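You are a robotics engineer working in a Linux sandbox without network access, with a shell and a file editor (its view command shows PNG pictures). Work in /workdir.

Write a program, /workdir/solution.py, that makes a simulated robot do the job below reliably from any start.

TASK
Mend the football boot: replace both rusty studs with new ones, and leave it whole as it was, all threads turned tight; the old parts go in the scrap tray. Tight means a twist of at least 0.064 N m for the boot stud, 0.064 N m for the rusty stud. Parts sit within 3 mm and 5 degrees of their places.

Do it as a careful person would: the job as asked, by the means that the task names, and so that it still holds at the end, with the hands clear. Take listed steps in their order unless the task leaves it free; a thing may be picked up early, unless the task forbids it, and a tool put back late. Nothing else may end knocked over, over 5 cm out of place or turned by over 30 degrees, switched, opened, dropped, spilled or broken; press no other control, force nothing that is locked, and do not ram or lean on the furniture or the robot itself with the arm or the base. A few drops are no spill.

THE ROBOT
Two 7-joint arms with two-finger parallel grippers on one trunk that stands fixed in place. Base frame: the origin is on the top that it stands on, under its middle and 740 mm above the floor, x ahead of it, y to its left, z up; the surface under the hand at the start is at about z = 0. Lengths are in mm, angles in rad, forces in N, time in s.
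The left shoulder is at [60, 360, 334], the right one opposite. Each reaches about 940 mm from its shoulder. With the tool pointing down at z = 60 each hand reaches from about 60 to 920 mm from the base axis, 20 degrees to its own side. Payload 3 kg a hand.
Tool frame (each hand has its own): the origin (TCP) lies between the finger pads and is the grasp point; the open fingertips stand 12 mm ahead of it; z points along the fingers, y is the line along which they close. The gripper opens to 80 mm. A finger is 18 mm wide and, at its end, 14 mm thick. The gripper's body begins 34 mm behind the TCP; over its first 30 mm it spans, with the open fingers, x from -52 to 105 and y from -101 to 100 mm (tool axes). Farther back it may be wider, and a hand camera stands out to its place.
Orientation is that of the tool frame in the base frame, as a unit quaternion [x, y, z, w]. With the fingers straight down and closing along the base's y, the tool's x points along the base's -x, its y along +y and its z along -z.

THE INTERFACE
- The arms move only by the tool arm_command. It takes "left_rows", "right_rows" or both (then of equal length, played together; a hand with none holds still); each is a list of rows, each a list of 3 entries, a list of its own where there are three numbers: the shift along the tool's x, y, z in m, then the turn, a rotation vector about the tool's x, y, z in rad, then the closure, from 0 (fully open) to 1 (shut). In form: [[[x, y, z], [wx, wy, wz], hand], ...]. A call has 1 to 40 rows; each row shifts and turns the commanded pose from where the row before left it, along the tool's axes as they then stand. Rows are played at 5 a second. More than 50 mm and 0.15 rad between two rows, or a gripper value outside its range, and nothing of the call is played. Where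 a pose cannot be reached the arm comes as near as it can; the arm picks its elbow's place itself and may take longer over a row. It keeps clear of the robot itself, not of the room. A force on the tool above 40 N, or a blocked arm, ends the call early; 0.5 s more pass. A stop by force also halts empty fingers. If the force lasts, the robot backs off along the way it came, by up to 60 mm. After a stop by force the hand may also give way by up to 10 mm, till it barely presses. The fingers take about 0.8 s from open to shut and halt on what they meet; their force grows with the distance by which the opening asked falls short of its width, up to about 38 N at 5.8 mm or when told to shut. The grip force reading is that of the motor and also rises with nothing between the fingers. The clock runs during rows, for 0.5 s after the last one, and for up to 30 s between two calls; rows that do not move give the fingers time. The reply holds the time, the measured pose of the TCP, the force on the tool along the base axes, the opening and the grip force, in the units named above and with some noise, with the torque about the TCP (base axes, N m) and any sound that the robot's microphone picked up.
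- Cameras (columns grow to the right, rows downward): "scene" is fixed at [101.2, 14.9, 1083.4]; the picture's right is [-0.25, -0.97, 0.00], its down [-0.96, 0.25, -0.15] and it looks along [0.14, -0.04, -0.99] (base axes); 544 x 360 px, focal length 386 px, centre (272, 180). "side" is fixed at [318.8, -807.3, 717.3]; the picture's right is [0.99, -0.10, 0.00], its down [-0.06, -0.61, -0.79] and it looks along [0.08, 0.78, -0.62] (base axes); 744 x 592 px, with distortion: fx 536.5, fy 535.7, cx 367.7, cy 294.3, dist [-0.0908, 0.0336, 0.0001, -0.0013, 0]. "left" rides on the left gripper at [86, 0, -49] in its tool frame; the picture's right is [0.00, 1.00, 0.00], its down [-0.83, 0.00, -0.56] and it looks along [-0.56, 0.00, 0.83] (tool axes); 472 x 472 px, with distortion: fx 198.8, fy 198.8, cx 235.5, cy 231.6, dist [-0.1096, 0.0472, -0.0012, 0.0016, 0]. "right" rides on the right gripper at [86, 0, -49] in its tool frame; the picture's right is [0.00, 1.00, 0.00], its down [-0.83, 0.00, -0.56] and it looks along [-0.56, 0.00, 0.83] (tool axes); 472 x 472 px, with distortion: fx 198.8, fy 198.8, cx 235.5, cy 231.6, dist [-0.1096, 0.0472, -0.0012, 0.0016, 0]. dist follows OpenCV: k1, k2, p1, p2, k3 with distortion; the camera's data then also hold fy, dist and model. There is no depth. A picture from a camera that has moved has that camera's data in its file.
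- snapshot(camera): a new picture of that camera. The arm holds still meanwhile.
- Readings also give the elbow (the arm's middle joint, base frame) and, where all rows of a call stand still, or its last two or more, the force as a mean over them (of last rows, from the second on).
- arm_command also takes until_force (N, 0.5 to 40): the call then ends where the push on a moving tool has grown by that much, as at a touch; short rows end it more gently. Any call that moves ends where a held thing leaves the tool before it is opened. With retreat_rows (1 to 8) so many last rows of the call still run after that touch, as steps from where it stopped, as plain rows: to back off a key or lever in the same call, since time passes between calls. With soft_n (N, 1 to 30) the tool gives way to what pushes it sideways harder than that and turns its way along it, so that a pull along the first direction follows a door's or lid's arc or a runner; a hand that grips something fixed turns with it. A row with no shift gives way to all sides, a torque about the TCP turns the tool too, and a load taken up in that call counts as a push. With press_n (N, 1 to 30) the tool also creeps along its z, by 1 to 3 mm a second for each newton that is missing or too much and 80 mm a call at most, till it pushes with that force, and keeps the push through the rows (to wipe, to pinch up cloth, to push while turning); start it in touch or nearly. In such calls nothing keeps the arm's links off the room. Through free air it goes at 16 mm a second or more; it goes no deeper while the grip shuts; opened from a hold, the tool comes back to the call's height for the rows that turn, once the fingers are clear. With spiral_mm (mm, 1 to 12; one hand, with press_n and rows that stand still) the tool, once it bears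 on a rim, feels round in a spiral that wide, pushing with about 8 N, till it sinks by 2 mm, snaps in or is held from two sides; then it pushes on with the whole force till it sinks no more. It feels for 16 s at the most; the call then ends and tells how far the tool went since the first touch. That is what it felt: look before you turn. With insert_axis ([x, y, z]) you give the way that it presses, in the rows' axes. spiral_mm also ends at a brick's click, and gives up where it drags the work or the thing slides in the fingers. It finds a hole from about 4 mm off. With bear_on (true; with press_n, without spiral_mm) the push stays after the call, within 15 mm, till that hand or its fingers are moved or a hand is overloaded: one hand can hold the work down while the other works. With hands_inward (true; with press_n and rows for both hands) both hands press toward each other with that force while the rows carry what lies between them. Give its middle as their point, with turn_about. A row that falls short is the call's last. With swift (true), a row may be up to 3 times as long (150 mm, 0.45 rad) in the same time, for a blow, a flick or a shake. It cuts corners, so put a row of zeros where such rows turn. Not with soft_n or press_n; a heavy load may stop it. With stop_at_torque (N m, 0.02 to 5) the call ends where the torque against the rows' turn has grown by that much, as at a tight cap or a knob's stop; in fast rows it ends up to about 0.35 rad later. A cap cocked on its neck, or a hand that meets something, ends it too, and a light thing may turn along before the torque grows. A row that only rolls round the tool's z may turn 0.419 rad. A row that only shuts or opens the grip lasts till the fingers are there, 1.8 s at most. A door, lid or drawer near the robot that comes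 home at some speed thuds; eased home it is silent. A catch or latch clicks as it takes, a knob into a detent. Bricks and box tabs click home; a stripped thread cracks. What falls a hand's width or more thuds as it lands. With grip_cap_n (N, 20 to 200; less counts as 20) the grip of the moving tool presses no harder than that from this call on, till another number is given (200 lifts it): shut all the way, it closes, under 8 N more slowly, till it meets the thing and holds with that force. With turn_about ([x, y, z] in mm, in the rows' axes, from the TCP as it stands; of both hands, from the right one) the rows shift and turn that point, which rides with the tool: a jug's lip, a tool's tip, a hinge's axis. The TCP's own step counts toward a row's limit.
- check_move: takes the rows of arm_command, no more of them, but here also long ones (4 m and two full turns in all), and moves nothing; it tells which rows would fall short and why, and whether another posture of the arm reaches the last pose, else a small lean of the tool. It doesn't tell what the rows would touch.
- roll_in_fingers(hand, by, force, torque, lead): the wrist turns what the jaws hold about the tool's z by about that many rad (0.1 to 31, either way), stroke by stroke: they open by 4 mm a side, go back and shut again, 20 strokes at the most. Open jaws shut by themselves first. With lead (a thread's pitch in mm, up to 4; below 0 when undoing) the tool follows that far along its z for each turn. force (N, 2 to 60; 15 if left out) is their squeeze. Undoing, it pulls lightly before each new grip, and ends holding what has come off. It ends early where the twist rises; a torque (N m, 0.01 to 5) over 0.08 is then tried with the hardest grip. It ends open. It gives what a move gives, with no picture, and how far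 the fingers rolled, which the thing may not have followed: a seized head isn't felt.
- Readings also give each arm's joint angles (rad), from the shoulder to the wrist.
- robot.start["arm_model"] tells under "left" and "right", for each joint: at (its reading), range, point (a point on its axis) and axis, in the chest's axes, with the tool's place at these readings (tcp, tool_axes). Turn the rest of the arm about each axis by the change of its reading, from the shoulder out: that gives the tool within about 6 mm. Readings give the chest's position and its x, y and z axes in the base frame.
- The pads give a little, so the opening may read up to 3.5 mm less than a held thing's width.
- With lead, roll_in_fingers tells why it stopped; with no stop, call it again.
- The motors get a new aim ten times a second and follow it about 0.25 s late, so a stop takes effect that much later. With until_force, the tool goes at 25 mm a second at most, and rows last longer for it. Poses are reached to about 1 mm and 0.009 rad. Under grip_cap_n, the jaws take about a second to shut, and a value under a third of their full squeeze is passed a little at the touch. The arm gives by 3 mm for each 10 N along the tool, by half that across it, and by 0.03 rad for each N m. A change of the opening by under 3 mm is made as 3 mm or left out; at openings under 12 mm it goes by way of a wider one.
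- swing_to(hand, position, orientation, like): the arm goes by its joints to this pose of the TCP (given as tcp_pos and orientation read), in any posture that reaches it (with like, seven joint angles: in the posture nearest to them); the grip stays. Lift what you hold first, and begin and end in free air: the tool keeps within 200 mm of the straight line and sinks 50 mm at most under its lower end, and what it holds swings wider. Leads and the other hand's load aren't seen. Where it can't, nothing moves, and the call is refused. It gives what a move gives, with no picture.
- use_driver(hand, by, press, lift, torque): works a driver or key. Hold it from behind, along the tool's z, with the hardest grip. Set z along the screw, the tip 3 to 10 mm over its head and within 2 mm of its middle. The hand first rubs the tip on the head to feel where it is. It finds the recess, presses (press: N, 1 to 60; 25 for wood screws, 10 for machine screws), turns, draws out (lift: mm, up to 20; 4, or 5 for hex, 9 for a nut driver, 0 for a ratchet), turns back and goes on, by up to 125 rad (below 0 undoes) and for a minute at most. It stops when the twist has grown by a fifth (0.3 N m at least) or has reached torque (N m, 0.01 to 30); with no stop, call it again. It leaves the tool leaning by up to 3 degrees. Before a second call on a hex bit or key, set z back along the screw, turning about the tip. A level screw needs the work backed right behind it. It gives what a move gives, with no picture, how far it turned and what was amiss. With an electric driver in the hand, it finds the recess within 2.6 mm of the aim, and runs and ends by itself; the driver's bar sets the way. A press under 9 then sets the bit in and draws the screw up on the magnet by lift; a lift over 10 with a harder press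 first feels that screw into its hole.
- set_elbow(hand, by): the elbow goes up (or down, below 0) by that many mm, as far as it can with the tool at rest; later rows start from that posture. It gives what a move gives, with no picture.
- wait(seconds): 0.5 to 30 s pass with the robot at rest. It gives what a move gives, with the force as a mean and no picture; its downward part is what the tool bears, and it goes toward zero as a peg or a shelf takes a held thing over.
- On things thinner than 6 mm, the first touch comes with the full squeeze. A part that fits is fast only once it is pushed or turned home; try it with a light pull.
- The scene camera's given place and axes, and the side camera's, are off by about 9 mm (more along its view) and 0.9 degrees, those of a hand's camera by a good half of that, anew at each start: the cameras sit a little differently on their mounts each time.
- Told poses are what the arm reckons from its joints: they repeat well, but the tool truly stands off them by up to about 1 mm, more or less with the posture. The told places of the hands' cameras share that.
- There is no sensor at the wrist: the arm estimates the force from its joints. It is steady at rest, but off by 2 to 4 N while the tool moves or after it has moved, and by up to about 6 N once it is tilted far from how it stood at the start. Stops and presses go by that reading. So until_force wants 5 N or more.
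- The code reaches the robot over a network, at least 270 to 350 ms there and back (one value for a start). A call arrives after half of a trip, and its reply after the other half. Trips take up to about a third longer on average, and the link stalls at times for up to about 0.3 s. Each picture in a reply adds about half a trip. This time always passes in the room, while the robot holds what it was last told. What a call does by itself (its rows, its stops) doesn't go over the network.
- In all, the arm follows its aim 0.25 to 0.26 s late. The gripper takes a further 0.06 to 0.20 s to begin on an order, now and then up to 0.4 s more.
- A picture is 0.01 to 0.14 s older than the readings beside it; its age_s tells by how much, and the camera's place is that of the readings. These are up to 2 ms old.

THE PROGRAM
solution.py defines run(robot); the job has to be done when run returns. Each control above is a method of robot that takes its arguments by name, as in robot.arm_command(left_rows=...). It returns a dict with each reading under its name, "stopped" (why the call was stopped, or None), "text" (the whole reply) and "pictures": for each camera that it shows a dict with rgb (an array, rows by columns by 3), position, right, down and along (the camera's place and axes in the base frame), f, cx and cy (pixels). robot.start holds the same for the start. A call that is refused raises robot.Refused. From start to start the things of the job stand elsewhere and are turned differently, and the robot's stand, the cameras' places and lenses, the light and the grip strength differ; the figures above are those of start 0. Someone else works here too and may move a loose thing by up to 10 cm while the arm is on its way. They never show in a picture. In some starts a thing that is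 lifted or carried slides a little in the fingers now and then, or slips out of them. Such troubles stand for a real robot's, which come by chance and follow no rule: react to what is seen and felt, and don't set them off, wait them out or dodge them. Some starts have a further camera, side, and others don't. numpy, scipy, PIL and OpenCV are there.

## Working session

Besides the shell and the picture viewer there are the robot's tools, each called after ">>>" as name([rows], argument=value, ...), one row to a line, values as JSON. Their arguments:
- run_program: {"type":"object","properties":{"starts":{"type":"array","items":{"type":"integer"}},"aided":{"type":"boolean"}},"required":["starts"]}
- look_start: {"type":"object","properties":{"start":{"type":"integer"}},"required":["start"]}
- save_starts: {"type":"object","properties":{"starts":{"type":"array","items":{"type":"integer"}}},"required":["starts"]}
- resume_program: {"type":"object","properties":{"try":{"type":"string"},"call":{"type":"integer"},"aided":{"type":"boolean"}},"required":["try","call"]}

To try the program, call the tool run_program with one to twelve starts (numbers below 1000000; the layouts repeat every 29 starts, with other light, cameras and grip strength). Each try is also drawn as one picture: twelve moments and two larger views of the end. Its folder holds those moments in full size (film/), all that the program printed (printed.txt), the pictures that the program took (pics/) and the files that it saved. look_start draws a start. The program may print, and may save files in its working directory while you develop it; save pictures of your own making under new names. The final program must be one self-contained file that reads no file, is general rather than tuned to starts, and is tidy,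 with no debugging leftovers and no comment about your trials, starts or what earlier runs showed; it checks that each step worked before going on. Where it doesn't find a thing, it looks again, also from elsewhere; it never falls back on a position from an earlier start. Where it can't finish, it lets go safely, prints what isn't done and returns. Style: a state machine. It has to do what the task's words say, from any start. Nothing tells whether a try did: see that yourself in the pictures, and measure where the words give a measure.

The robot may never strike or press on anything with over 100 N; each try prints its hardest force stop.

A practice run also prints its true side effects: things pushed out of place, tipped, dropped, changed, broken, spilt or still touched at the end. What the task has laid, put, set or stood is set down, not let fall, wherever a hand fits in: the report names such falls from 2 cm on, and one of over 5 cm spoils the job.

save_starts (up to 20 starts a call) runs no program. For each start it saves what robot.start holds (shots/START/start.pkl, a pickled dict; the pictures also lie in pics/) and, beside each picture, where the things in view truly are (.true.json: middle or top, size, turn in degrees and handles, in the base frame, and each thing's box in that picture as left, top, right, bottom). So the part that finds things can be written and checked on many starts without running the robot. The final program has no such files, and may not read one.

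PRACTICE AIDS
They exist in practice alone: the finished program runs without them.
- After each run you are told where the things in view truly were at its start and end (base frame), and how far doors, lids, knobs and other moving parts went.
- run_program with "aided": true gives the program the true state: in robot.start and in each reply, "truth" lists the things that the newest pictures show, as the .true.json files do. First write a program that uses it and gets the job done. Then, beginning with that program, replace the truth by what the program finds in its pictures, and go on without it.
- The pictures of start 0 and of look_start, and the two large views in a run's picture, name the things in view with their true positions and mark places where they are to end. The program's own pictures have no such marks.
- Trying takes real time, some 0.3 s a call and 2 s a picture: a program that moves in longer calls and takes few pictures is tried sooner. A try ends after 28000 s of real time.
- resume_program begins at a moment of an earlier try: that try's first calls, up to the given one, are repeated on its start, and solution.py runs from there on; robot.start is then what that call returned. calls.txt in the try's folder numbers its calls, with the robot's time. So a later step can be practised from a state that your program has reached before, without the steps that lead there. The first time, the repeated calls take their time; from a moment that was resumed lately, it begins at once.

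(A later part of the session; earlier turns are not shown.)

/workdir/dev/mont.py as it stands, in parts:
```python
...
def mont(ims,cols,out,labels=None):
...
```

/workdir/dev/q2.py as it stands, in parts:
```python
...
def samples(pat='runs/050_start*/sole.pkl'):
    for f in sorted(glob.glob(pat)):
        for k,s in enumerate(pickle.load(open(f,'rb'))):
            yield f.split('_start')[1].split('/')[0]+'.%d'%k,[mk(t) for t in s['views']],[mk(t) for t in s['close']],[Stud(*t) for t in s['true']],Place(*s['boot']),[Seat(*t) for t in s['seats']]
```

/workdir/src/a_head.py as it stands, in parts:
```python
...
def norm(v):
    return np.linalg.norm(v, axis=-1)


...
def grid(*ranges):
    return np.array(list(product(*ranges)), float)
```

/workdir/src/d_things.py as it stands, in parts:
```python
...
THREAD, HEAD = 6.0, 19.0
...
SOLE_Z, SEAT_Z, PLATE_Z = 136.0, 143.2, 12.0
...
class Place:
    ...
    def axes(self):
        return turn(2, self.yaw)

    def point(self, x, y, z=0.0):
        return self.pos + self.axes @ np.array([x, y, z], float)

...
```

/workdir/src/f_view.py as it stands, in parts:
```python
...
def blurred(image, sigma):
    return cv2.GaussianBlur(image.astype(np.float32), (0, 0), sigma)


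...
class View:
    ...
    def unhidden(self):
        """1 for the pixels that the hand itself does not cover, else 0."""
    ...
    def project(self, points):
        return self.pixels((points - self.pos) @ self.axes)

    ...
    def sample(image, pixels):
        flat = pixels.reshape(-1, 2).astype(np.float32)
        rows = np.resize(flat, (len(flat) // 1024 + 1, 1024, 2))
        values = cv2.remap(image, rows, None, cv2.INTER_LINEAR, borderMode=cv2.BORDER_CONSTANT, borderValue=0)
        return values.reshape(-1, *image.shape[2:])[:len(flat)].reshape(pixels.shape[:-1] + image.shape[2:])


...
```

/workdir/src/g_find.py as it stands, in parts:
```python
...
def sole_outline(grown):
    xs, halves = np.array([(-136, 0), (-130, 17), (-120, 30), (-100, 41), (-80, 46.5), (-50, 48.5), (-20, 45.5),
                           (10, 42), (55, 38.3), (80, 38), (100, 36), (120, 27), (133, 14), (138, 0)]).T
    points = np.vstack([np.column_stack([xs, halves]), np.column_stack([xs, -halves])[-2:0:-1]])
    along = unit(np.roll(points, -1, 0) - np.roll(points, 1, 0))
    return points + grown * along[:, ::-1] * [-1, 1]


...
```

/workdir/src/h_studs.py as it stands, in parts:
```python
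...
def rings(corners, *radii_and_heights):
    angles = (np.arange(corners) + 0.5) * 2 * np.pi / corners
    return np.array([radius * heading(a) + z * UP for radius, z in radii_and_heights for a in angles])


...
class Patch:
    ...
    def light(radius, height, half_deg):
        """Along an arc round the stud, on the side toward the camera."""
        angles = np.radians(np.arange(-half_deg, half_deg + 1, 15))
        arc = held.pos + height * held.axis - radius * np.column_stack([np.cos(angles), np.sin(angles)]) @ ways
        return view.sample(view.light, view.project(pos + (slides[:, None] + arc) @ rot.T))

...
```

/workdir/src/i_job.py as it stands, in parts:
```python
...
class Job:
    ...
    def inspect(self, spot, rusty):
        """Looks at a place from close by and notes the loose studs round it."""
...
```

```bash
cd /workdir; cat src/a_head.py src/e_body.py src/f_view.py src/z_run.py
```

```text
"""Mend a football boot: the rusty studs go into the scrap tray, new ones are screwed in.

Lengths are in mm, angles in rad unless a name says degrees, all in the base frame.
A pose is a pair (position, 3 x 3 matrix whose columns are the axes).
"""
from dataclasses import dataclass, field
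from itertools import product

import cv2
import numpy as np
from scipy import ndimage, optimize
from scipy.spatial.transform import Rotation

HANDS = ("right", "left")
UP = np.array([0.0, 0.0, 1.0])
STILL = ((0, 0, 0), (0, 0, 0))


class Trouble(Exception):
    """A step did not work out."""


class NoWay(Trouble):
    """No hand can get to a place."""


# ---------------------------------------------------------------- geometry

def norm(v):
    return np.linalg.norm(v, axis=-1)


def unit(v):
    v = np.asarray(v, float)
    return v / norm(v)[..., None]


def heading(angle):
    return np.array([np.cos(angle), np.sin(angle), 0.0])


def bearing(v):
    return np.arctan2(v[1], v[0])


def turn(axis, angle):
    """Rotation matrices about the x (0), y (1) or z (2) axis."""
    i, j = (axis + 1) % 3, (axis + 2) % 3
    m = np.zeros(np.shape(angle) + (3, 3))
    m[..., axis, axis] = 1
    m[..., i, i] = m[..., j, j] = np.cos(angle)
    m[..., j, i] = np.sin(angle)
    m[..., i, j] = -np.sin(angle)
    return m


def tool_axes(yaw, tilt_deg=0.0, lean_deg=0.0):
    """Fingers down with the camera toward yaw; a tilt lifts the camera, a lean lifts a finger."""
    return turn(2, yaw) @ turn(0, np.radians(lean_deg)) @ turn(1, -np.radians(tilt_deg)) @ np.diag([1.0, -1.0, -1.0])


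def grid(*ranges):
    return np.array(list(product(*ranges)), float)


# ---------------------------------------------------------------- moving

BRISK, CAREFUL, GENTLE, TOUCHING = 12.0, 4.0, 2.0, 1.0     # mm in a row
EMPTY = 9.0                                                # fingers that shut farther hold no stud


class Body:
    """The two arms: their latest readings, and the ways to move them."""

    def __init__(self, robot):
        self.robot, self.readings = robot, robot.start
        self.opening = {hand: self.width(hand) for hand in HANDS}
        self.way_back = {hand: [] for hand in HANDS}           # the poses of the last approach, from its goal on
        self.rolled = dict.fromkeys(HANDS, 0.0)                # how far the hand has rolled since then

    def order(self, control, **arguments):
        self.readings = getattr(self.robot, control)(**arguments)
        for hand in HANDS:
            if self.opening[hand] == 0 and self.width(hand) < EMPTY:
                self.opening[hand] = 20.0
                raise Trouble(f"the {hand} hand has lost its stud")
        return self.readings["stopped"]

    def pose(self, hand):
        return (np.array(self.readings[hand + "_tcp_pos"], float),
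                Rotation.from_quat(self.readings[hand + "_orientation"]).as_matrix())

    def q(self, hand):
        return np.array(self.readings[hand + "_joint angles"], float)

    def width(self, hand):
        return self.readings[hand + "_width"]

    def rows(self, hand, steps):
        closure = float(np.clip(1 - self.opening[hand] / FULL_OPENING, 0, 1))
        return [[(np.array(shift) / 1000).tolist(), np.array(twist, float).tolist(), closure] for shift, twist in steps]

    def play(self, hand, steps, **options):
        """Plays (shift, turn) steps with the present opening; tells why they were stopped, if they were."""
        for first in range(0, len(steps), 40):
            stopped = self.order("arm_command", **{hand + "_rows": self.rows(hand, steps[first:first + 40])}, **options)
            if stopped:
                return stopped
        return None

    def grip(self, hand, opening, **options):
        self.opening[hand] = opening
        self.play(hand, [STILL], **options)
        return self.width(hand)

    def roll(self, hand, **options):
        """Turns the stud between the fingers; tells why that stopped, if it did."""
        wrist = self.q(hand)[6]
        stopped = self.order("roll_in_fingers", hand=hand, force=15, **options)
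        self.rolled[hand] += MIRROR[hand][1] * (self.q(hand)[6] - wrist)
        self.opening[hand] = max(self.width(hand), 1.0)
        return stopped

    def steps(self, hand, poses, pace):
        """Steps through the poses on straight lines."""
        pos, rot = self.pose(hand)
        steps = []
        for to_pos, to_rot in poses:
            twist = Rotation.from_matrix(rot.T @ to_rot).as_rotvec()
            count = int(max(norm(to_pos - pos), 120 * norm(twist)) / pace) + 1
            for i in range(count):
                axes = rot @ Rotation.from_rotvec(twist * i / count).as_matrix()
                steps.append(((to_pos - pos) @ axes / count, twist / count))
            pos, rot = to_pos, to_rot
        return steps

    def glide(self, hand, poses, pace, **options):
        return self.play(hand, self.steps(hand, poses, pace), **options)

    def reaches(self, hand, poses):
        rows = self.rows(hand, self.steps(hand, poses, 40))
        return "fall short" not in self.robot.check_move(**{hand + "_rows": rows})["text"]

    def ahead(self, hand, poses):
        """Those poses of a path that the tool has not passed yet; the last one at least."""
        here = self.pose(hand)[0]
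        nearest = int(np.argmin([norm(pos - here) for pos, _ in poses]))
        if nearest + 1 < len(poses):
            last, following = poses[nearest][0], poses[nearest + 1][0]
            nearest += int(norm(following - here) < norm(following - last) + 2)
        return poses[nearest:]

    def feel_along(self, hand, poses, pace=CAREFUL, force=10, within=2.5):
        """Goes through the poses unless something is in the way; tells whether it got to the end.
        A stop counts as a touch once it comes again at the same place."""
        end, last_stop = poses[-1][0], None
        for _ in range(6):
            stopped = self.glide(hand, poses, pace, until_force=force)
            here = self.pose(hand)[0]
            if norm(here - end) < (0.8 if stopped else 1.6) or last_stop is not None and norm(here - last_stop) < 2:
                break
            last_stop, poses = here, self.ahead(hand, poses)
        return norm(self.pose(hand)[0] - end) < within

    def move_to(self, hand, pos, pace=GENTLE, force=8):
        return self.feel_along(hand, [(pos, self.pose(hand)[1])], pace, force)

    def swing(self, room, q, opening):
        """Takes the arm to a posture through free air; tells whether it got there. A refused swing is halved,
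        and where the arm takes another posture than the one asked for, the rest of the way is planned anew."""
        hand, vias = room.hand, []
        if np.abs(q - self.q(hand)).max() < 0.02:
            return True
        for _ in range(16):
            vias = vias or route(room, self.q(hand), q, opening)
            if not vias:
                break
            pos, rot = tool_pose(hand, vias[0])
            try:
                if self.order("swing_to", hand=hand, position=pos.tolist(), like=vias[0].tolist(),
                              orientation=Rotation.from_matrix(rot).as_quat().tolist()):
                    break
            except self.robot.Refused:
                if np.abs(vias[0] - self.q(hand)).max() < 0.3:
                    break
                vias.insert(0, (vias[0] + self.q(hand)) / 2)
                continue
            if len(vias) == 1:
                return norm(link_balls(hand, q) - link_balls(hand, self.q(hand)))[OUTER].max() < 80
            vias = vias[1:] if np.abs(vias[0] - self.q(hand)).max() < 0.3 else []
        return False

    def rise(self, hand):
        """Draws the hand straight up from a seat and takes back its roll; tells whether it came free."""
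        if not self.move_to(hand, np.append(self.pose(hand)[0][:2], self.way_back[hand][2][0][2]), GENTLE, 12):
            return False
        count = int(abs(self.rolled[hand]) / 0.15) + 1
        self.play(hand, [((0, 0, 0), (0, 0, -self.rolled[hand] / count))] * count)
        self.rolled[hand] = 0.0
        return True

    def back_out(self, hand):
        """Leaves the way it came, or a little beside that way where the arm is stuck on it."""
        path = self.way_back[hand]
        if self.rolled[hand] and not self.rise(hand):
            raise Trouble(f"the {hand} hand does not come off the seat")
        asides = [0 * UP] + [size * heading(angle) for size in (3, 6) for angle in YAWS[::4]]
        while path and norm(self.pose(hand)[0] - path[-1][0]) > STEP - 3:
            if not asides:
                raise Trouble(f"the {hand} hand is caught on something")
            aside, (here, axes) = asides.pop(0), self.pose(hand)
            rest = [(pos + aside, rot) for pos, rot in self.ahead(hand, path)]
            if not aside.any():
                self.feel_along(hand, rest, force=15)
            elif self.reaches(hand, [(here + aside, axes)] + rest):
                self.feel_along(hand, [(here + aside, axes)] + rest, force=15)
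        self.way_back[hand] = []

    def amend(self, hand, shift):
        """Moves the last steps of the present approach, and gives them."""
        path = self.way_back[hand]
        path[:3] = [(pos + shift, rot) for pos, rot in path[:3]]
        return path[2::-1]

    def plan(self, goals, prisms, hands=HANDS):
        hands = hands if isinstance(hands, dict) else dict.fromkeys(hands, 0.0)
        return ways_to(goals, prisms, hands, {hand: self.q(hand) for hand in HANDS})

    def withdraw(self):
        for hand in HANDS:
            self.back_out(hand)

    def park(self, hand, prisms, q):
        self.swing(Room(hand, prisms, self.q(other_hand(hand))), q, self.width(hand))

    def go_near(self, approaches, short=0):
        """Follows the first of the approaches that works, but for its last few steps."""
        self.withdraw()
        for approach in approaches:
            hand, prisms, opening = approach.room.hand, approach.room.prisms, approach.goal.opening
            self.park(other_hand(hand), prisms, approach.room.other_q)
            if self.opening[hand] > 0 and abs(self.opening[hand] - opening) > 1:
                self.grip(hand, opening)
            if not self.swing(Room(hand, prisms, self.q(other_hand(hand))), approach.q, opening):
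                continue
            if len(approach.path) > 1 and not self.reaches(hand, approach.path[1:]):
                continue
            path = approach.path[:max(len(approach.path) - short, 1)]
            self.way_back[hand] = approach.path[::-1]
            if len(path) == 1 or self.feel_along(hand, path[1:], within=6):
                return hand, approach.goal
            self.back_out(hand)
        raise NoWay("there is no way to get there")


# ---------------------------------------------------------------- pictures

def blurred(image, sigma):
    return cv2.GaussianBlur(image.astype(np.float32), (0, 0), sigma)


def best_of(score, start, spans, rounds=4, count=600):
    """Climbs to a peak of the score, which takes many rows of parameters at once."""
    random = np.random.default_rng(0)
    best, spans = np.array(start, float), np.array(spans, float)
    for _ in range(rounds):
        guesses = np.vstack([best, best + random.uniform(-1, 1, (count, len(best))) * spans])
        scores = score(guesses)
        best, spans = guesses[scores.argmax()], spans / 2
    return best, scores.max()


def bench_colour(colour):
    """The commonest strong yellow: the measure against which all colours are taken."""
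    yellow = colour[(np.abs(colour[..., 0] - 0.2) < 0.25) & (colour[..., 1] < -0.4) & (colour[..., 2] > 4.1)]
    middle = np.array([0.2, -0.8, 4.9], np.float32)
    for tolerance in (0.6, 0.2):
        alike = yellow[norm(yellow[:, :2] - middle[:2]) < tolerance]
        if len(alike) > 300:
            middle = np.median(alike, 0)
    return middle


# Colours as they differ from the bench's: lowest and highest redness, blueness and lightness.
COLOURS = {"bench": ((-0.2, 0.16), (-0.6, 0.17), (-1.5, 2)),
           "pale": ((-0.4, 0.03), (0.3, 2), (-0.7, 2)),
           "steel": ((-0.5, 0.06), (0.3, 2), (-1.0, 2)),
           "dark": ((-0.6, 0.2), (0.25, 2), (-4, -0.8)),
           "brown": ((0.1, 0.62), (-0.3, 0.4), (-1.5, 0.25)),
           "red": ((0.45, 3), (0.25, 2), (-2, 1)),
           "wood": ((-0.02, 0.22), (0.15, 0.45), (-0.25, 0.6))}


class View:
    """A hand camera's picture, with the pose and the opening of the hand and both arms' joint angles."""

    def __init__(self, picture, hand, pose, width, q):
        self.picture, self.hand, self.pose, self.width, self.q = picture, hand, pose, width, q
        self.remount(np.zeros(4))
        rgb = picture["rgb"].astype(np.float32)
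        logs = np.log(blurred(rgb, 0.7) + 6)
        colour = np.dstack([logs[..., 0] - logs[..., 1], logs[..., 2] - logs[..., 1],
                            blurred(np.log(rgb.mean(2) + 12), 0.6)])
        self.colour = colour - bench_colour(colour)
        self.light = self.colour[..., 2].copy()

    def likeness(self, colour):
        """For each pixel, from 0 to 1, how well it has one of the COLOURS."""
        low, high = np.array(COLOURS[colour], np.float32).T
        return np.clip(0.5 + np.minimum(self.colour - low, high - self.colour) / [0.12, 0.16, 0.3], 0, 1).min(-1)

    def unhidden(self):
        """1 for the pixels that the hand itself does not cover, else 0."""
        pos, rot = self.pose
        finger = np.vstack([grid((-11, 11), (-2, 15), (14,)), grid((-15, 15), (2, 33), (-40,))])
        finger[:, 1] += self.width / 2
        mask = np.ones(self.light.shape, np.float32)
        for part in (finger, finger * [1, -1, 1]):
            cv2.fillConvexPoly(mask, cv2.convexHull(self.project(pos + part @ rot.T).astype(np.int32)), 0)
        mask[int(self.project(pos + rot @ [30, 0, -33])[1]):] = 0
        return mask

    def remount(self, mount):
        """Takes the camera to sit off its told place by a shift along its own axes and a roll."""
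        axes = np.column_stack([self.picture[name] for name in ("right", "down", "along")])
        self.pos, self.axes = self.picture["position"] + axes @ mount[:3], axes @ turn(2, mount[3])

    def pixels(self, seen):
        """Columns and rows of points given in the camera's axes; they lie outside the picture if not in view."""
        k1, k2, p1, p2, k3 = self.picture.get("dist", np.zeros(5))
        depth = np.maximum(seen[..., 2], 1e-3)
        x, y = np.clip(seen[..., 0] / depth, -2, 2), np.clip(seen[..., 1] / depth, -2, 2)
        r2 = x * x + y * y
        gain = 1 + r2 * (k1 + r2 * (k2 + r2 * k3))
        x, y = x * gain + 2 * p1 * x * y + p2 * (r2 + 2 * x * x), y * gain + 2 * p2 * x * y + p1 * (r2 + 2 * y * y)
        f = self.picture["f"]
        return np.stack([x * f + self.picture["cx"], y * self.picture.get("fy", f) + self.picture["cy"]], -1)

    def project(self, points):
        return self.pixels((points - self.pos) @ self.axes)

    @staticmethod
    def sample(image, pixels):
        flat = pixels.reshape(-1, 2).astype(np.float32)
        rows = np.resize(flat, (len(flat) // 1024 + 1, 1024, 2))
        values = cv2.remap(image, rows, None, cv2.INTER_LINEAR, borderMode=cv2.BORDER_CONSTANT, borderValue=0)
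        return values.reshape(-1, *image.shape[2:])[:len(flat)].reshape(pixels.shape[:-1] + image.shape[2:])


def pad_edges(width, reach):
    """Pairs of points just on and just off the black finger pads, in the tool frame."""
    near, far, front, back, thick = 8.1, -9.9, 10.8, -4.1, 9.2
    edges = ([(near, y, front, 0.5, 0, 0.8) for y in np.linspace(2.5, 7.5, 7)]
             + [(far, y, back, -0.5, 0, -0.8) for y in np.linspace(2.5, 7, 7)]
             + [(near, thick, z, 0, 1, 0) for z in np.linspace(-2, 8, 7)]
             + [(x, thick - 0.9, back, 0, 1, 0) for x in (-7, -4, -1, 2)])
    edges = np.array(edges, float) + [0, width / 2, 0, 0, 0, 0]
    edges = np.vstack([edges, edges * [1, -1, 1, 1, -1, 1]])
    return np.array([edges[:, :3] - reach * edges[:, 3:], edges[:, :3] + reach * edges[:, 3:]])


def find_mount(views):
    """How a hand's camera really sits, told by where its pictures show the finger pads."""
    def contrast(mounts, reach):
        total = 0
        for view in views:
            view.remount(np.zeros(4))
            pos, rot = view.pose
            seen = (pos + pad_edges(view.width, reach).reshape(-1, 3) @ rot.T - view.pos) @ view.axes
            seen = (seen - mounts[:, None, :3]) @ turn(2, mounts[:, 3])
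            on, off = np.split(view.sample(view.light, view.pixels(seen)), 2, 1)
            total = total + np.sqrt(np.clip(off - on, 0, 1.5) + 0.05).mean(1) - 0.3 * (on.mean(1) + 1)
        return total / len(views)

    shifts = grid(np.arange(-14, 15), np.arange(-14, 15), np.arange(-20, 21, 2), (0,))
    mount = shifts[contrast(shifts, 1.5).argmax()]
    return best_of(lambda mounts: contrast(mounts, 0.6), mount, (1.2, 1.2, 2.5, 0.025), rounds=5)


def run(robot):
    job = Job(robot)
    state, troubles = job.survey, 0
    for _ in range(MOST_STEPS):
        try:
            state = state()
        except (Trouble, robot.Refused) as trouble:
            print(f"{state.__name__}: {trouble}")
            state, troubles = job.recover, troubles + 1
        if state is None or troubles > MOST_TROUBLES:
            break
    try:
        job.leave()
    except (Trouble, robot.Refused) as trouble:
        print(f"leave: {trouble}")
    for what in job.undone():
        print("Not done:", what)
```

```bash
cd /workdir; cat src/g_find.py; cat dev/q2.py dev/stage1.py dev/b.sh dev/drun.py
```

```text
# ---------------------------------------------------------------- finding the large things

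MAP_CORNER, MAP_SIZE, MAP_CELL = np.array([-330.0, -960.0]), (380, 640), 3.0


def map_points(z):
    cells = np.moveaxis(np.indices(MAP_SIZE), 0, -1) * MAP_CELL + MAP_CORNER
    return np.dstack([cells, np.full(MAP_SIZE, float(z))])


def top_map(views, colour, z):
    """How much the pictures show a colour at height z, from -1 to 1; 0 where none of them looks."""
    total, weight = 0.0, 0.02
    for view in views:
        points = map_points(z)
        pixels = view.project(points)
        trust = view.sample(view.unhidden(), pixels) * np.clip(300 / norm(points - view.pos), 0, 1) ** 3
        total, weight = total + trust * (2 * view.sample(view.likeness(colour), pixels) - 1), weight + trust
    return (total / weight).astype(np.float32)


def locate(views, signs, yaws):
    """The place that agrees best with the signs of a thing, and how well, from -1 to 1.
    A sign is (colour, height, weight, points that have this colour, or lack it if the weight is below 0)."""
    sharp = {(colour, z): None for colour, z, _, _ in signs}
    sharp = {key: top_map(views, *key) for key in sharp}
    soft = {key: blurred(image, 1.5) for key, image in sharp.items()}

    def agreement(places, maps):
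        cells, spin = (places[:, :2] - MAP_CORNER) / MAP_CELL @ [1j, 1], np.exp(-1j * places[:, 2])
        total = 0
        for colour, z, weight, points in signs:
            at = (cells[:, None] + spin[:, None] * (points @ [1j, 1] / MAP_CELL)).astype(np.complex64)
            total = total + weight * View.sample(maps[colour, z], at[..., None].view(np.float32)).mean(1)
        return total / sum(abs(sign[2]) for sign in signs)

    spots = grid(np.arange(-100, 700, 12), np.arange(-700, 700, 12))
    tries = [np.column_stack([spots, np.full(len(spots), yaw)]) for yaw in yaws]
    tries = [(places, agreement(places, soft)) for places in tries]
    tries = sorted(((places[scores.argmax()], scores.max()) for places, scores in tries), key=lambda pair: -pair[1])
    best, score = max((best_of(lambda places: agreement(places, sharp), start, (12, 12, 0.15), 5, 300)
                       for start, _ in tries[:3]), key=lambda pair: pair[1])
    return Place(np.array([best[0], best[1], 0.0]), best[2]), score


def rectangle(length, width, step=12.0):
    """Points along the outline of a rectangle."""
    xs, ys = (np.linspace(-side / 2, side / 2, int(side / step) + 2) for side in (length, width))
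    return np.vstack([grid(xs, ys[[0, -1]]), grid(xs[[0, -1]], ys[1:-1])])


def sole_outline(grown):
    xs, halves = np.array([(-136, 0), (-130, 17), (-120, 30), (-100, 41), (-80, 46.5), (-50, 48.5), (-20, 45.5),
                           (10, 42), (55, 38.3), (80, 38), (100, 36), (120, 27), (133, 14), (138, 0)]).T
    points = np.vstack([np.column_stack([xs, halves]), np.column_stack([xs, -halves])[-2:0:-1]])
    along = unit(np.roll(points, -1, 0) - np.roll(points, 1, 0))
    return points + grown * along[:, ::-1] * [-1, 1]


def find_boot(views):
    across = np.arange(-30, 31, 12)
    signs = [("pale", SOLE_Z, 1.0, sole_outline(-4)), ("pale", SOLE_Z, -1.0, sole_outline(4)),
             ("brown", SOLE_Z + 2, 0.7, grid((32, 46), across)), ("pale", SOLE_Z, 0.4, grid((23, 55), across))]
    return locate(views, signs, np.radians(np.arange(0, 360, 7.5)))


def find_tray(views):
    length, width = TRAY_SIZE
    signs = [("red", TRAY_RIM_Z, 1.0, rectangle(length - 8, width - 8)),
             ("red", TRAY_RIM_Z, -0.6, rectangle(length + 14, width + 14))]
    return locate(views, signs, np.radians(np.arange(0, 180, 10)))


def find_block(views):
    signs = [("wood", BLOCK_Z, 1.0, rectangle(BLOCK_SIZE - 10, BLOCK_SIZE - 10)),
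             ("bench", BLOCK_Z, 0.6, rectangle(BLOCK_SIZE + 20, BLOCK_SIZE + 20))]
    return locate(views, signs, np.radians(np.arange(0, 90, 15)))


def find_leaflet(views):
    half = LEAFLET_WIDTH / 2
    across = np.linspace(12 - half, half - 12, 16)
    signs = [("bench", 0, 1.0, grid((-9,), across)), ("pale", 0, 1.0, grid((9,), across))]
    for z in (30, 90):
        back = (z * LEAFLET_DEPTH / LEAFLET_Z,)
        signs += [("pale", z, 0.4, grid(back, (8 - half, half - 8))),
                  ("bench", z, 0.4, grid(back, (-8 - half, half + 8)))]
    return locate(views, signs, np.radians(np.arange(0, 360, 4)))


def find_bench(views):
    """The back, front, right and left edges of the bench, as far as it is seen."""
    bare = np.max([top_map([view], "bench", 0) for view in views], 0) > 0.2
    pieces, _ = ndimage.label(ndimage.binary_opening(bare, iterations=3))
    seen = map_points(0)[pieces == np.bincount(pieces[pieces > 0]).argmax()]
    return seen[:, 0].min(), seen[:, 0].max(), seen[:, 1].min(), seen[:, 1].max()
import sys,json,glob,os,pickle
import numpy as np,cv2
exec(''.join(open(f).read() for f in sorted(glob.glob('/workdir/src/[a-y]_*.py'))))
sys.path.insert(0,'/workdir/dev'); from mont import mont
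np.set_printoptions(precision=2,suppress=True,linewidth=200)
def mk(t):
    v=View(*t[:5]); v.remount(t[5]); return v
def samples(pat='runs/050_start*/sole.pkl'):
    for f in sorted(glob.glob(pat)):
        for k,s in enumerate(pickle.load(open(f,'rb'))):
            yield f.split('_start')[1].split('/')[0]+'.%d'%k,[mk(t) for t in s['views']],[mk(t) for t in s['close']],[Stud(*t) for t in s['true']],Place(*s['boot']),[Seat(*t) for t in s['seats']]

# ======== staging: studs laid on the sole, pictures with truth
import traceback
def run(robot):
    robot=Logged(robot); job=Job(robot); body=job.body; state=job.survey
    rnd=np.random.default_rng(int(abs(robot.start['right_tcp_pos'][0])*10))
    samples=[]
    def looks(tag):
        vs=[]
        for x in (-75,0,90):
            try: vs.append(job.look_at(job.boot.point(x,0,SOLE_Z),(150,200,260)))
            except NoWay: log('noway look',x)
        T=[s for s in true_studs(robot.truth) if s.middle[2]>130 and all(norm((s.middle-t.pos)[:2])>5 for t in job.seats)]
        close=[]
        for s in T:
            try: close.append(job.look_at(s.middle,(140,180,230,290)))
            except NoWay: pass
        pack=lambda v:(v.picture,v.hand,v.pose,v.width,v.q,job.mounts[v.hand])
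        samples.append(dict(views=[pack(v) for v in vs],close=[pack(v) for v in close],true=[(s.pos,s.rot,s.rusty) for s in T],boot=(job.boot.pos,job.boot.yaw),seats=[(s.pos,s.stud) for s in job.seats],all=robot.truth))
        pickle.dump(samples,open('sole.pkl','wb'))
        print(tag,[(s.middle.round(),s.axis.round(1)) for s in T])
        return T
    def lay():
        hand=job.hand
        for _ in range(12):
            x,y=rnd.uniform(-115,120),rnd.uniform(-30,30)
            spot=job.boot.point(x,y,SOLE_Z+3)
            if min(norm((spot-s.pos)[:2]) for s in job.seats)<21: continue
            goals=[]
            for yaw,tilt in product(YAWS,(-12,0,15,30)):
                rot=tool_axes(yaw,tilt); lowest=max(-(job.held.points()@rot[2]).min(),finger_depth(rot))
                goals.append(Goal(spot+(lowest+rnd.uniform(0,5))*UP,rot,rnd.uniform(0,2),24.0))
            try: _,goal=job.go_near(goals,hands=[hand],short=0)
            except NoWay: continue
            job.let_go(24); return True
    try:
        state=job.survey(); state=state()      # choose -> unscrew
        state=state()                          # unscrew -> discard: a rusty stud is held
        for k in range(5):
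            if k==2:
                # go on to the first new stud
                while state.__name__ not in('insert','set_down'): state=state()
            if not job.held or not lay(): print('cannot lay'); break
            T=looks('laid %d'%k)
            if not T:
                job.look_round(OVERLOOKS[0]); T=[s for s in true_studs(robot.truth) if s.middle[2]<40 and s.rusty==(k<2) and not job.in_tray(s.middle)][:1]
                if not T: print('lost'); break
            t=T[0]; m=t.middle.copy(); m[2]=job.floor_at(m)+8
            stud=lying(m,bearing(t.axis)); stud.rusty=t.rusty
            job.loose.append(stud); job.doubted=True
            keep=job.wanted_studs; job.wanted_studs=lambda:[stud]
            try: state=job.pick()
            except Trouble as e: print('pick trouble',e); break
            job.wanted_studs=keep
            print('   pick ->',state.__name__,'w',body.width(job.hand))
            if state.__name__=='search': break
    except Exception: traceback.print_exc()
#!/bin/bash
# usage: b.sh files...   (concatenates into solution.py)
cd /workdir; cat "$@" > solution.py; python3 -c "import ast;ast.parse(open('solution.py').read())"; wc -l solution.py

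# ======== dev run
import traceback
def tstuds(robot): return true_studs(robot.truth or [])
def near_true(robot,p):
    S=tstuds(robot)
    return min(S,key=lambda s:norm(s.middle-p)) if S else None
def run(robot):
    robot=Logged(robot); job=Job(robot); state=job.survey; n=0
    g=globals(); fl=g['fit_loose']
    def fit2(view,middle,floor):
        s,m=fl(view,middle,floor); t=near_true(robot,s.middle)
        log('  fit %.2f'%m,s.middle.round(),'ax',s.axis.round(1),'rusty' if s.rusty else '','' if t is None else 'err %s tool %s ang %.0f'%((s.middle-t.middle).round(1),((s.middle-t.middle)@view.pose[1]).round(1),np.degrees(np.arccos(min(1,abs(s.axis@t.axis))))))
        return s,m
    g['fit_loose']=fit2
    gn=job.body.go_near
    def gn2(A,short=0):
        h,goal=gn(A,short); a=[a for a in A if a.goal is goal and a.room.hand==h][0]
        log('  near',h[0],'#%d/%d c%.1f'%([x is a for x in A].index(True),len(A),a.cost),goal.pos.round(),'y%.0f t%.0f o%.0f n%d'%(np.degrees(bearing(goal.rot[:,0])),np.degrees(np.arcsin(goal.rot[2,0])),goal.opening,len(a.path)))
        return h,goal
    job.body.go_near=gn2
    lo=job.lower
    def lo2(h,goal,w):
        if robot.truth is not None:
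            job.look(h); t=near_true(robot,job.body.pose(h)[0]); t=(t or job.held).seen_from(*job.body.pose(h))
            log('  before lowering: held mid',job.held.middle.round(1),job.held.axis.round(2),'true',t.middle.round(1),t.axis.round(2),'w',job.body.width(h))
        return lo(h,goal,w)
    job.lower=lo2
    bo=job.body.back_out
    def bo2(h):
        had=len(job.body.way_back[h])>1; bo(h)
        if had and job.held is not None and h==job.hand and robot.truth:
            job.look(h); t=near_true(robot,job.body.pose(h)[0]); t=(t or job.held).seen_from(*job.body.pose(h))
            log('  held mid',job.held.middle.round(1),job.held.axis.round(2),'true',t.middle.round(1),t.axis.round(2),'w',job.body.width(h))
    job.body.back_out=bo2
    troubles=0
    if RESUME: state=load_job(job,base64.b64decode(RESUME))
    while state and n<STATES and troubles<12:
        if state.__name__!='choose': open('j%03d.pkl'%robot.n,'wb').write(dump_job(job,state.__name__))
        n+=1; log('##',state.__name__,'call',robot.n,'t%.0f'%job.body.readings['time'])
        try:
            was=state.__name__; state=state()
            if was in('survey',): log('  seats',[(s.stud,s.pos.round(1).tolist()) for s in job.seats if s.stud!='good'],'spots',[s.round().tolist() for s in job.spots[False][:4]],job.mounts)
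            if was in('unscrew','tighten'): log('  seat',job.seat.stud,job.seat.pos.round(1),'turned %.1f'%job.seat.turned,'boot',job.boot.pos.round(1),round(np.degrees(job.boot.yaw),1))
            if was in('check','search'): log('  scrap',[p.round() for p in job.scrap],'spots',{k:[s.round().tolist() for s in v[:5]] for k,v in job.spots.items()})
        except (Trouble,robot.Refused) as e:
            log('TROUBLE',e); print('TROUBLE',was,robot.n,e); state=job.recover; troubles+=1
        except Exception:
            traceback.print_exc(); return
    if n==STATES<90: return
    try: job.leave()
    except Trouble as e: print('leave',e)
    print('undone',job.undone(),'states',n)
```

```bash
cd /workdir; dev/b.sh src/*.py; cat > tmp/s1.py <<'EOF'
exec(open('/workdir/dev/q2.py').read())
ims=[];labs=[]
xs,ys=np.arange(-145,146,1.0),np.arange(-55,56,1.0)
for n,(name,views,close,T,boot,seats) in enumerate(samples()):
    if n%3: continue
    P=(boot.pos+grid(xs,ys,(SOLE_Z+2,))@boot.axes.T).reshape(len(xs),len(ys),3).transpose(1,0,2)
    for v in views[:3]:
        px=v.project(P); rgb=v.sample(v.picture['rgb'],px); 
        rgb=np.ascontiguousarray(rgb)
        for t in T:
            c=(t.middle-boot.pos)@boot.axes; cv2.circle(rgb,(int(c[0]+145),int(c[1]+55)),20,(255,0,0),1)
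        ims.append(cv2.resize(rgb,None,fx=1.7,fy=1.7)); labs.append(name)
import inspect
print(inspect.getsource(mont))
mont(ims[:24],3,'tmp/m.png',labs[:24])
EOF
OMP_NUM_THREADS=1 python3 tmp/s1.py
```

```text
1752 solution.py
def mont(ims,cols,out,labels=None):
    h=max(i.shape[0] for i in ims); w=max(i.shape[1] for i in ims)
    rows=(len(ims)+cols-1)//cols
    M=np.zeros((rows*h,cols*w,3),np.uint8)
    for k,i in enumerate(ims):
        if i.ndim==2: i=cv2.cvtColor(i,cv2.COLOR_GRAY2BGR)
        y,x=k//cols*h,k%cols*w
        M[y:y+i.shape[0],x:x+i.shape[1]]=i
        if labels: cv2.putText(M,str(labels[k]),(x+3,y+14),0,0.45,(0,0,255),1)
    cv2.imwrite(out,M)
```

View /workdir/tmp/m.png

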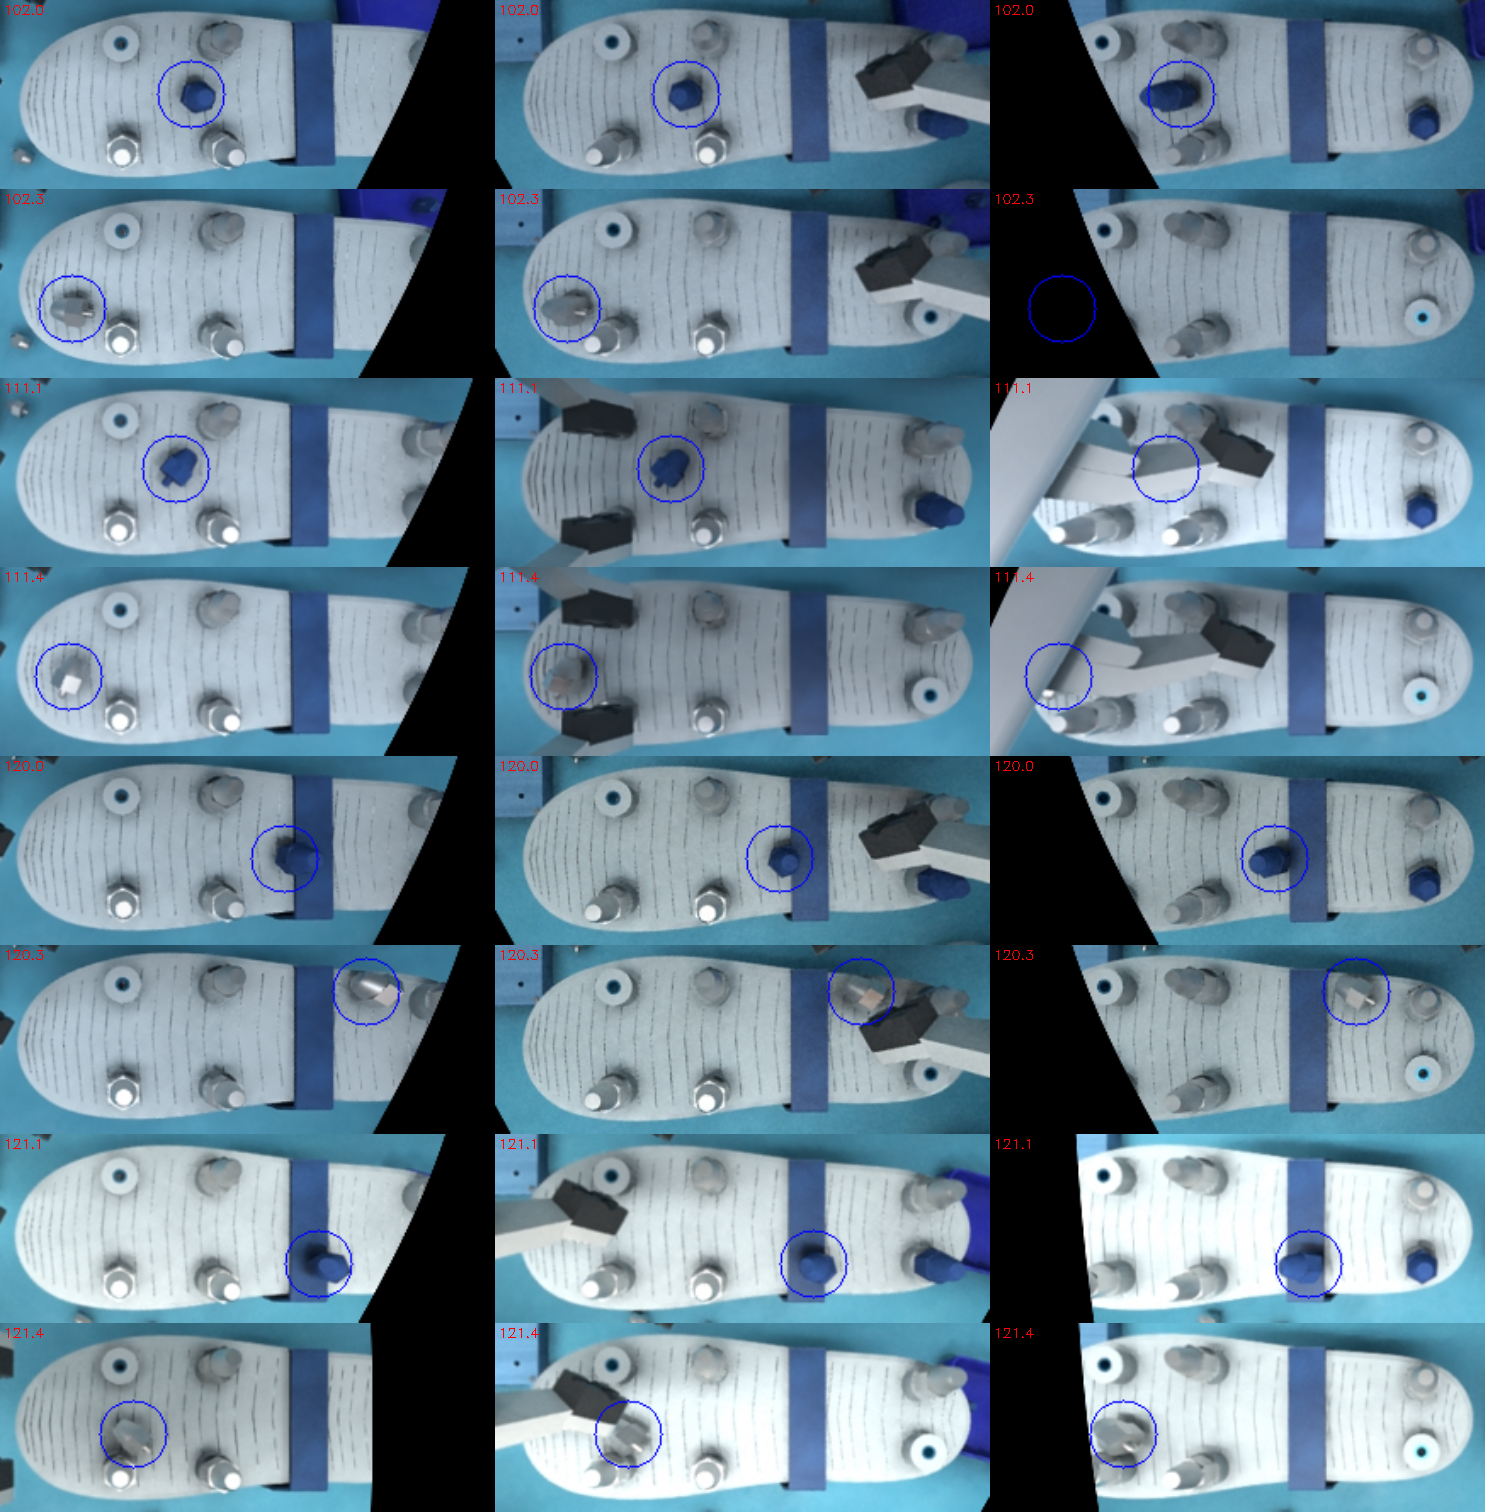

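```bash
cd /workdir; cat > tmp/s2.py <<'EOF'
exec(open('/workdir/dev/q2.py').read())
CH,LI=float(os.environ.get('CH',0.08)),float(os.environ.get('LI',0.22))
def sole_oddness(view, boot, seats):
    grounds = np.zeros(view.light.shape, np.uint8)
    def paint(points, ground):
        cv2.fillConvexPoly(grounds, cv2.convexHull(view.project(points).astype(np.int32)), ground)
    def on_sole(points):
        return np.array([boot.point(x, y, SOLE_Z) for x, y in points])
    cv2.fillPoly(grounds, [view.project(on_sole(sole_outline(-5))).astype(np.int32)], 1)
    paint(on_sole(grid((24, 55), (-50, 50))), 0)
    paint(on_sole(grid((32, 47), (-36, 36))), 2)
    for seat in seats:
        top = {"missing": 0, "standing": THREAD + HEAD}.get(seat.stud, HEAD)
        paint(seat.pos + rings(12, (14, SOLE_Z - SEAT_Z), (13, top / 2), (7, top + 1)), 0)
    grounds[view.unhidden() == 0] = 0
    colour, odd = cv2.medianBlur(view.colour.astype(np.float32), 3), np.zeros(grounds.shape, np.float32)
    for ground in (grounds == 1, grounds == 2):
        for _ in range(3):
            weight = (ground * (1.001 - odd))[..., None]
            apart = colour - blurred(colour * weight, 20) / (blurred(weight, 20)[..., None] + 1e-6)
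            apart = np.maximum(norm(apart[..., :2]) / CH, np.abs(apart[..., 2]) / LI)
            odd[ground] = np.clip(apart - 0.5, 0, 1)[ground]
    return odd, (grounds > 0).astype(np.float32)
if __name__=='__main__':
  ims=[];labs=[]
  xs,ys=np.arange(-145,146,1.0),np.arange(-55,56,1.0)
  for n,(name,views,close,T,boot,seats) in enumerate(samples()):
    P=(boot.pos+grid(xs,ys,(SOLE_Z+7,))@boot.axes.T).reshape(len(xs),len(ys),3).transpose(1,0,2)
    O=S=0
    for v in views:
        odd,seen=sole_oddness(v,boot,seats); px=v.project(P); w=np.clip(150/norm(P-v.pos),0,1)**2
        O=O+v.sample(odd,px)*w; S=S+v.sample(seen,px)*w
    sc=blurred(O,4)/(blurred(S,4)+0.4)
    i,j=np.unravel_index(sc.argmax(),sc.shape); 
    far=np.ones(sc.shape,bool)
    for t in T: far&=norm((P-t.middle)[...,:2])>24
    print(name,'best %.2f'%sc.max(),'err',[(P[i,j]-t.middle).round(0) for t in T],'other %.2f'%sc[far].max())
    im=np.dstack([np.clip(S,0,1)*80,O/(S+.05)*255,sc*255]).clip(0,255).astype(np.uint8); im=np.ascontiguousarray(im)
    for t in T:
        c=(t.middle-boot.pos)@boot.axes; cv2.circle(im,(int(c[0]+145),int(c[1]+55)),20,(255,255,255),1)
    ims.append(im); labs.append(name)
  mont(ims,5,'tmp/m.png',labs)
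EOF
OMP_NUM_THREADS=1 python3 tmp/s2.py
```

```text
102.0 best 0.85 err [array([ 0.,  1., -5.])] other 0.43
102.1 best 0.43 err [] other 0.43
102.2 best 0.59 err [array([6., 9., 0.])] other 0.15
102.3 best 0.71 err [array([4., 5., 2.])] other 0.15
102.4 best 0.55 err [array([8., 3., 0.])] other 0.16
111.0 best 0.71 err [array([ 1., -6., -3.])] other 0.18
111.1 best 0.81 err [array([1., 0., 0.])] other 0.13
111.2 best 0.58 err [array([ 7., -5.,  0.])] other 0.17
111.3 best 0.46 err [array([-4., -5.,  0.])] other 0.17
111.4 best 0.53 err [array([5., 7., 2.])] other 0.16
117.0 best 0.80 err [array([ 0.,  2., -1.])] other 0.10
117.1 best 0.58 err [array([-4., 10.,  4.])] other 0.10
120.0 best 0.75 err [array([ 0., -2., -5.])] other 0.29
120.1 best 0.71 err [array([ 0.,  7., -4.])] other 0.29
120.2 best 0.50 err [array([-2., -8., -2.])] other 0.26
120.3 best 0.64 err [array([2., 8., 0.])] other 0.26
120.4 best 0.72 err [array([ 3., -2., -2.])] other 0.27
121.0 best 0.81 err [array([ 0.,  1., -2.])] other 0.18
121.1 best 0.81 err [array([ 2., -3., -4.])] other 0.17
121.2 best 0.59 err [array([8., 2., 0.])] other 0.15
121.3 best 0.41 err [array([8., 4., 1.])] other 0.15
121.4 best 0.56 err [array([-0.,  6.,  0.])] other 0.13
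123.0 best 0.76 err [array([ 1.,  1., -5.])] other 0.20
123.1 best 0.80 err [array([ 0., -1., -5.])] other 0.19
123.2 best 0.59 err [array([3., 7., 0.])] other 0.21
123.3 best 0.45 err [array([ 4., 11.,  3.])] other 0.23
123.4 best 0.68 err [array([-2., -1.,  0.])] other 0.19
125.0 best 0.82 err [array([ 1.,  1., -5.])] other 0.26
125.1 best 0.79 err [array([ 2.,  3., -2.])] other 0.25
128.0 best 0.80 err [array([ 2., -2., -5.])] other 0.25
128.1 best 0.80 err [array([ 3., -2., -2.])] other 0.25
128.2 best 0.50 err [array([8., 8., 2.])] other 0.31
128.3 best 0.75 err [array([4., 1., 0.])] other 0.30
128.4 best 0.62 err [array([3., 1., 3.])] other 0.32
132.0 best 0.85 err [array([ 1., -1.,  0.])] other 0.38
95.0 best 0.81 err [array([-1., -3.,  0.])] other 0.16
95.1 best 0.82 err [array([ 0., -2.,  0.])] other 0.21
```

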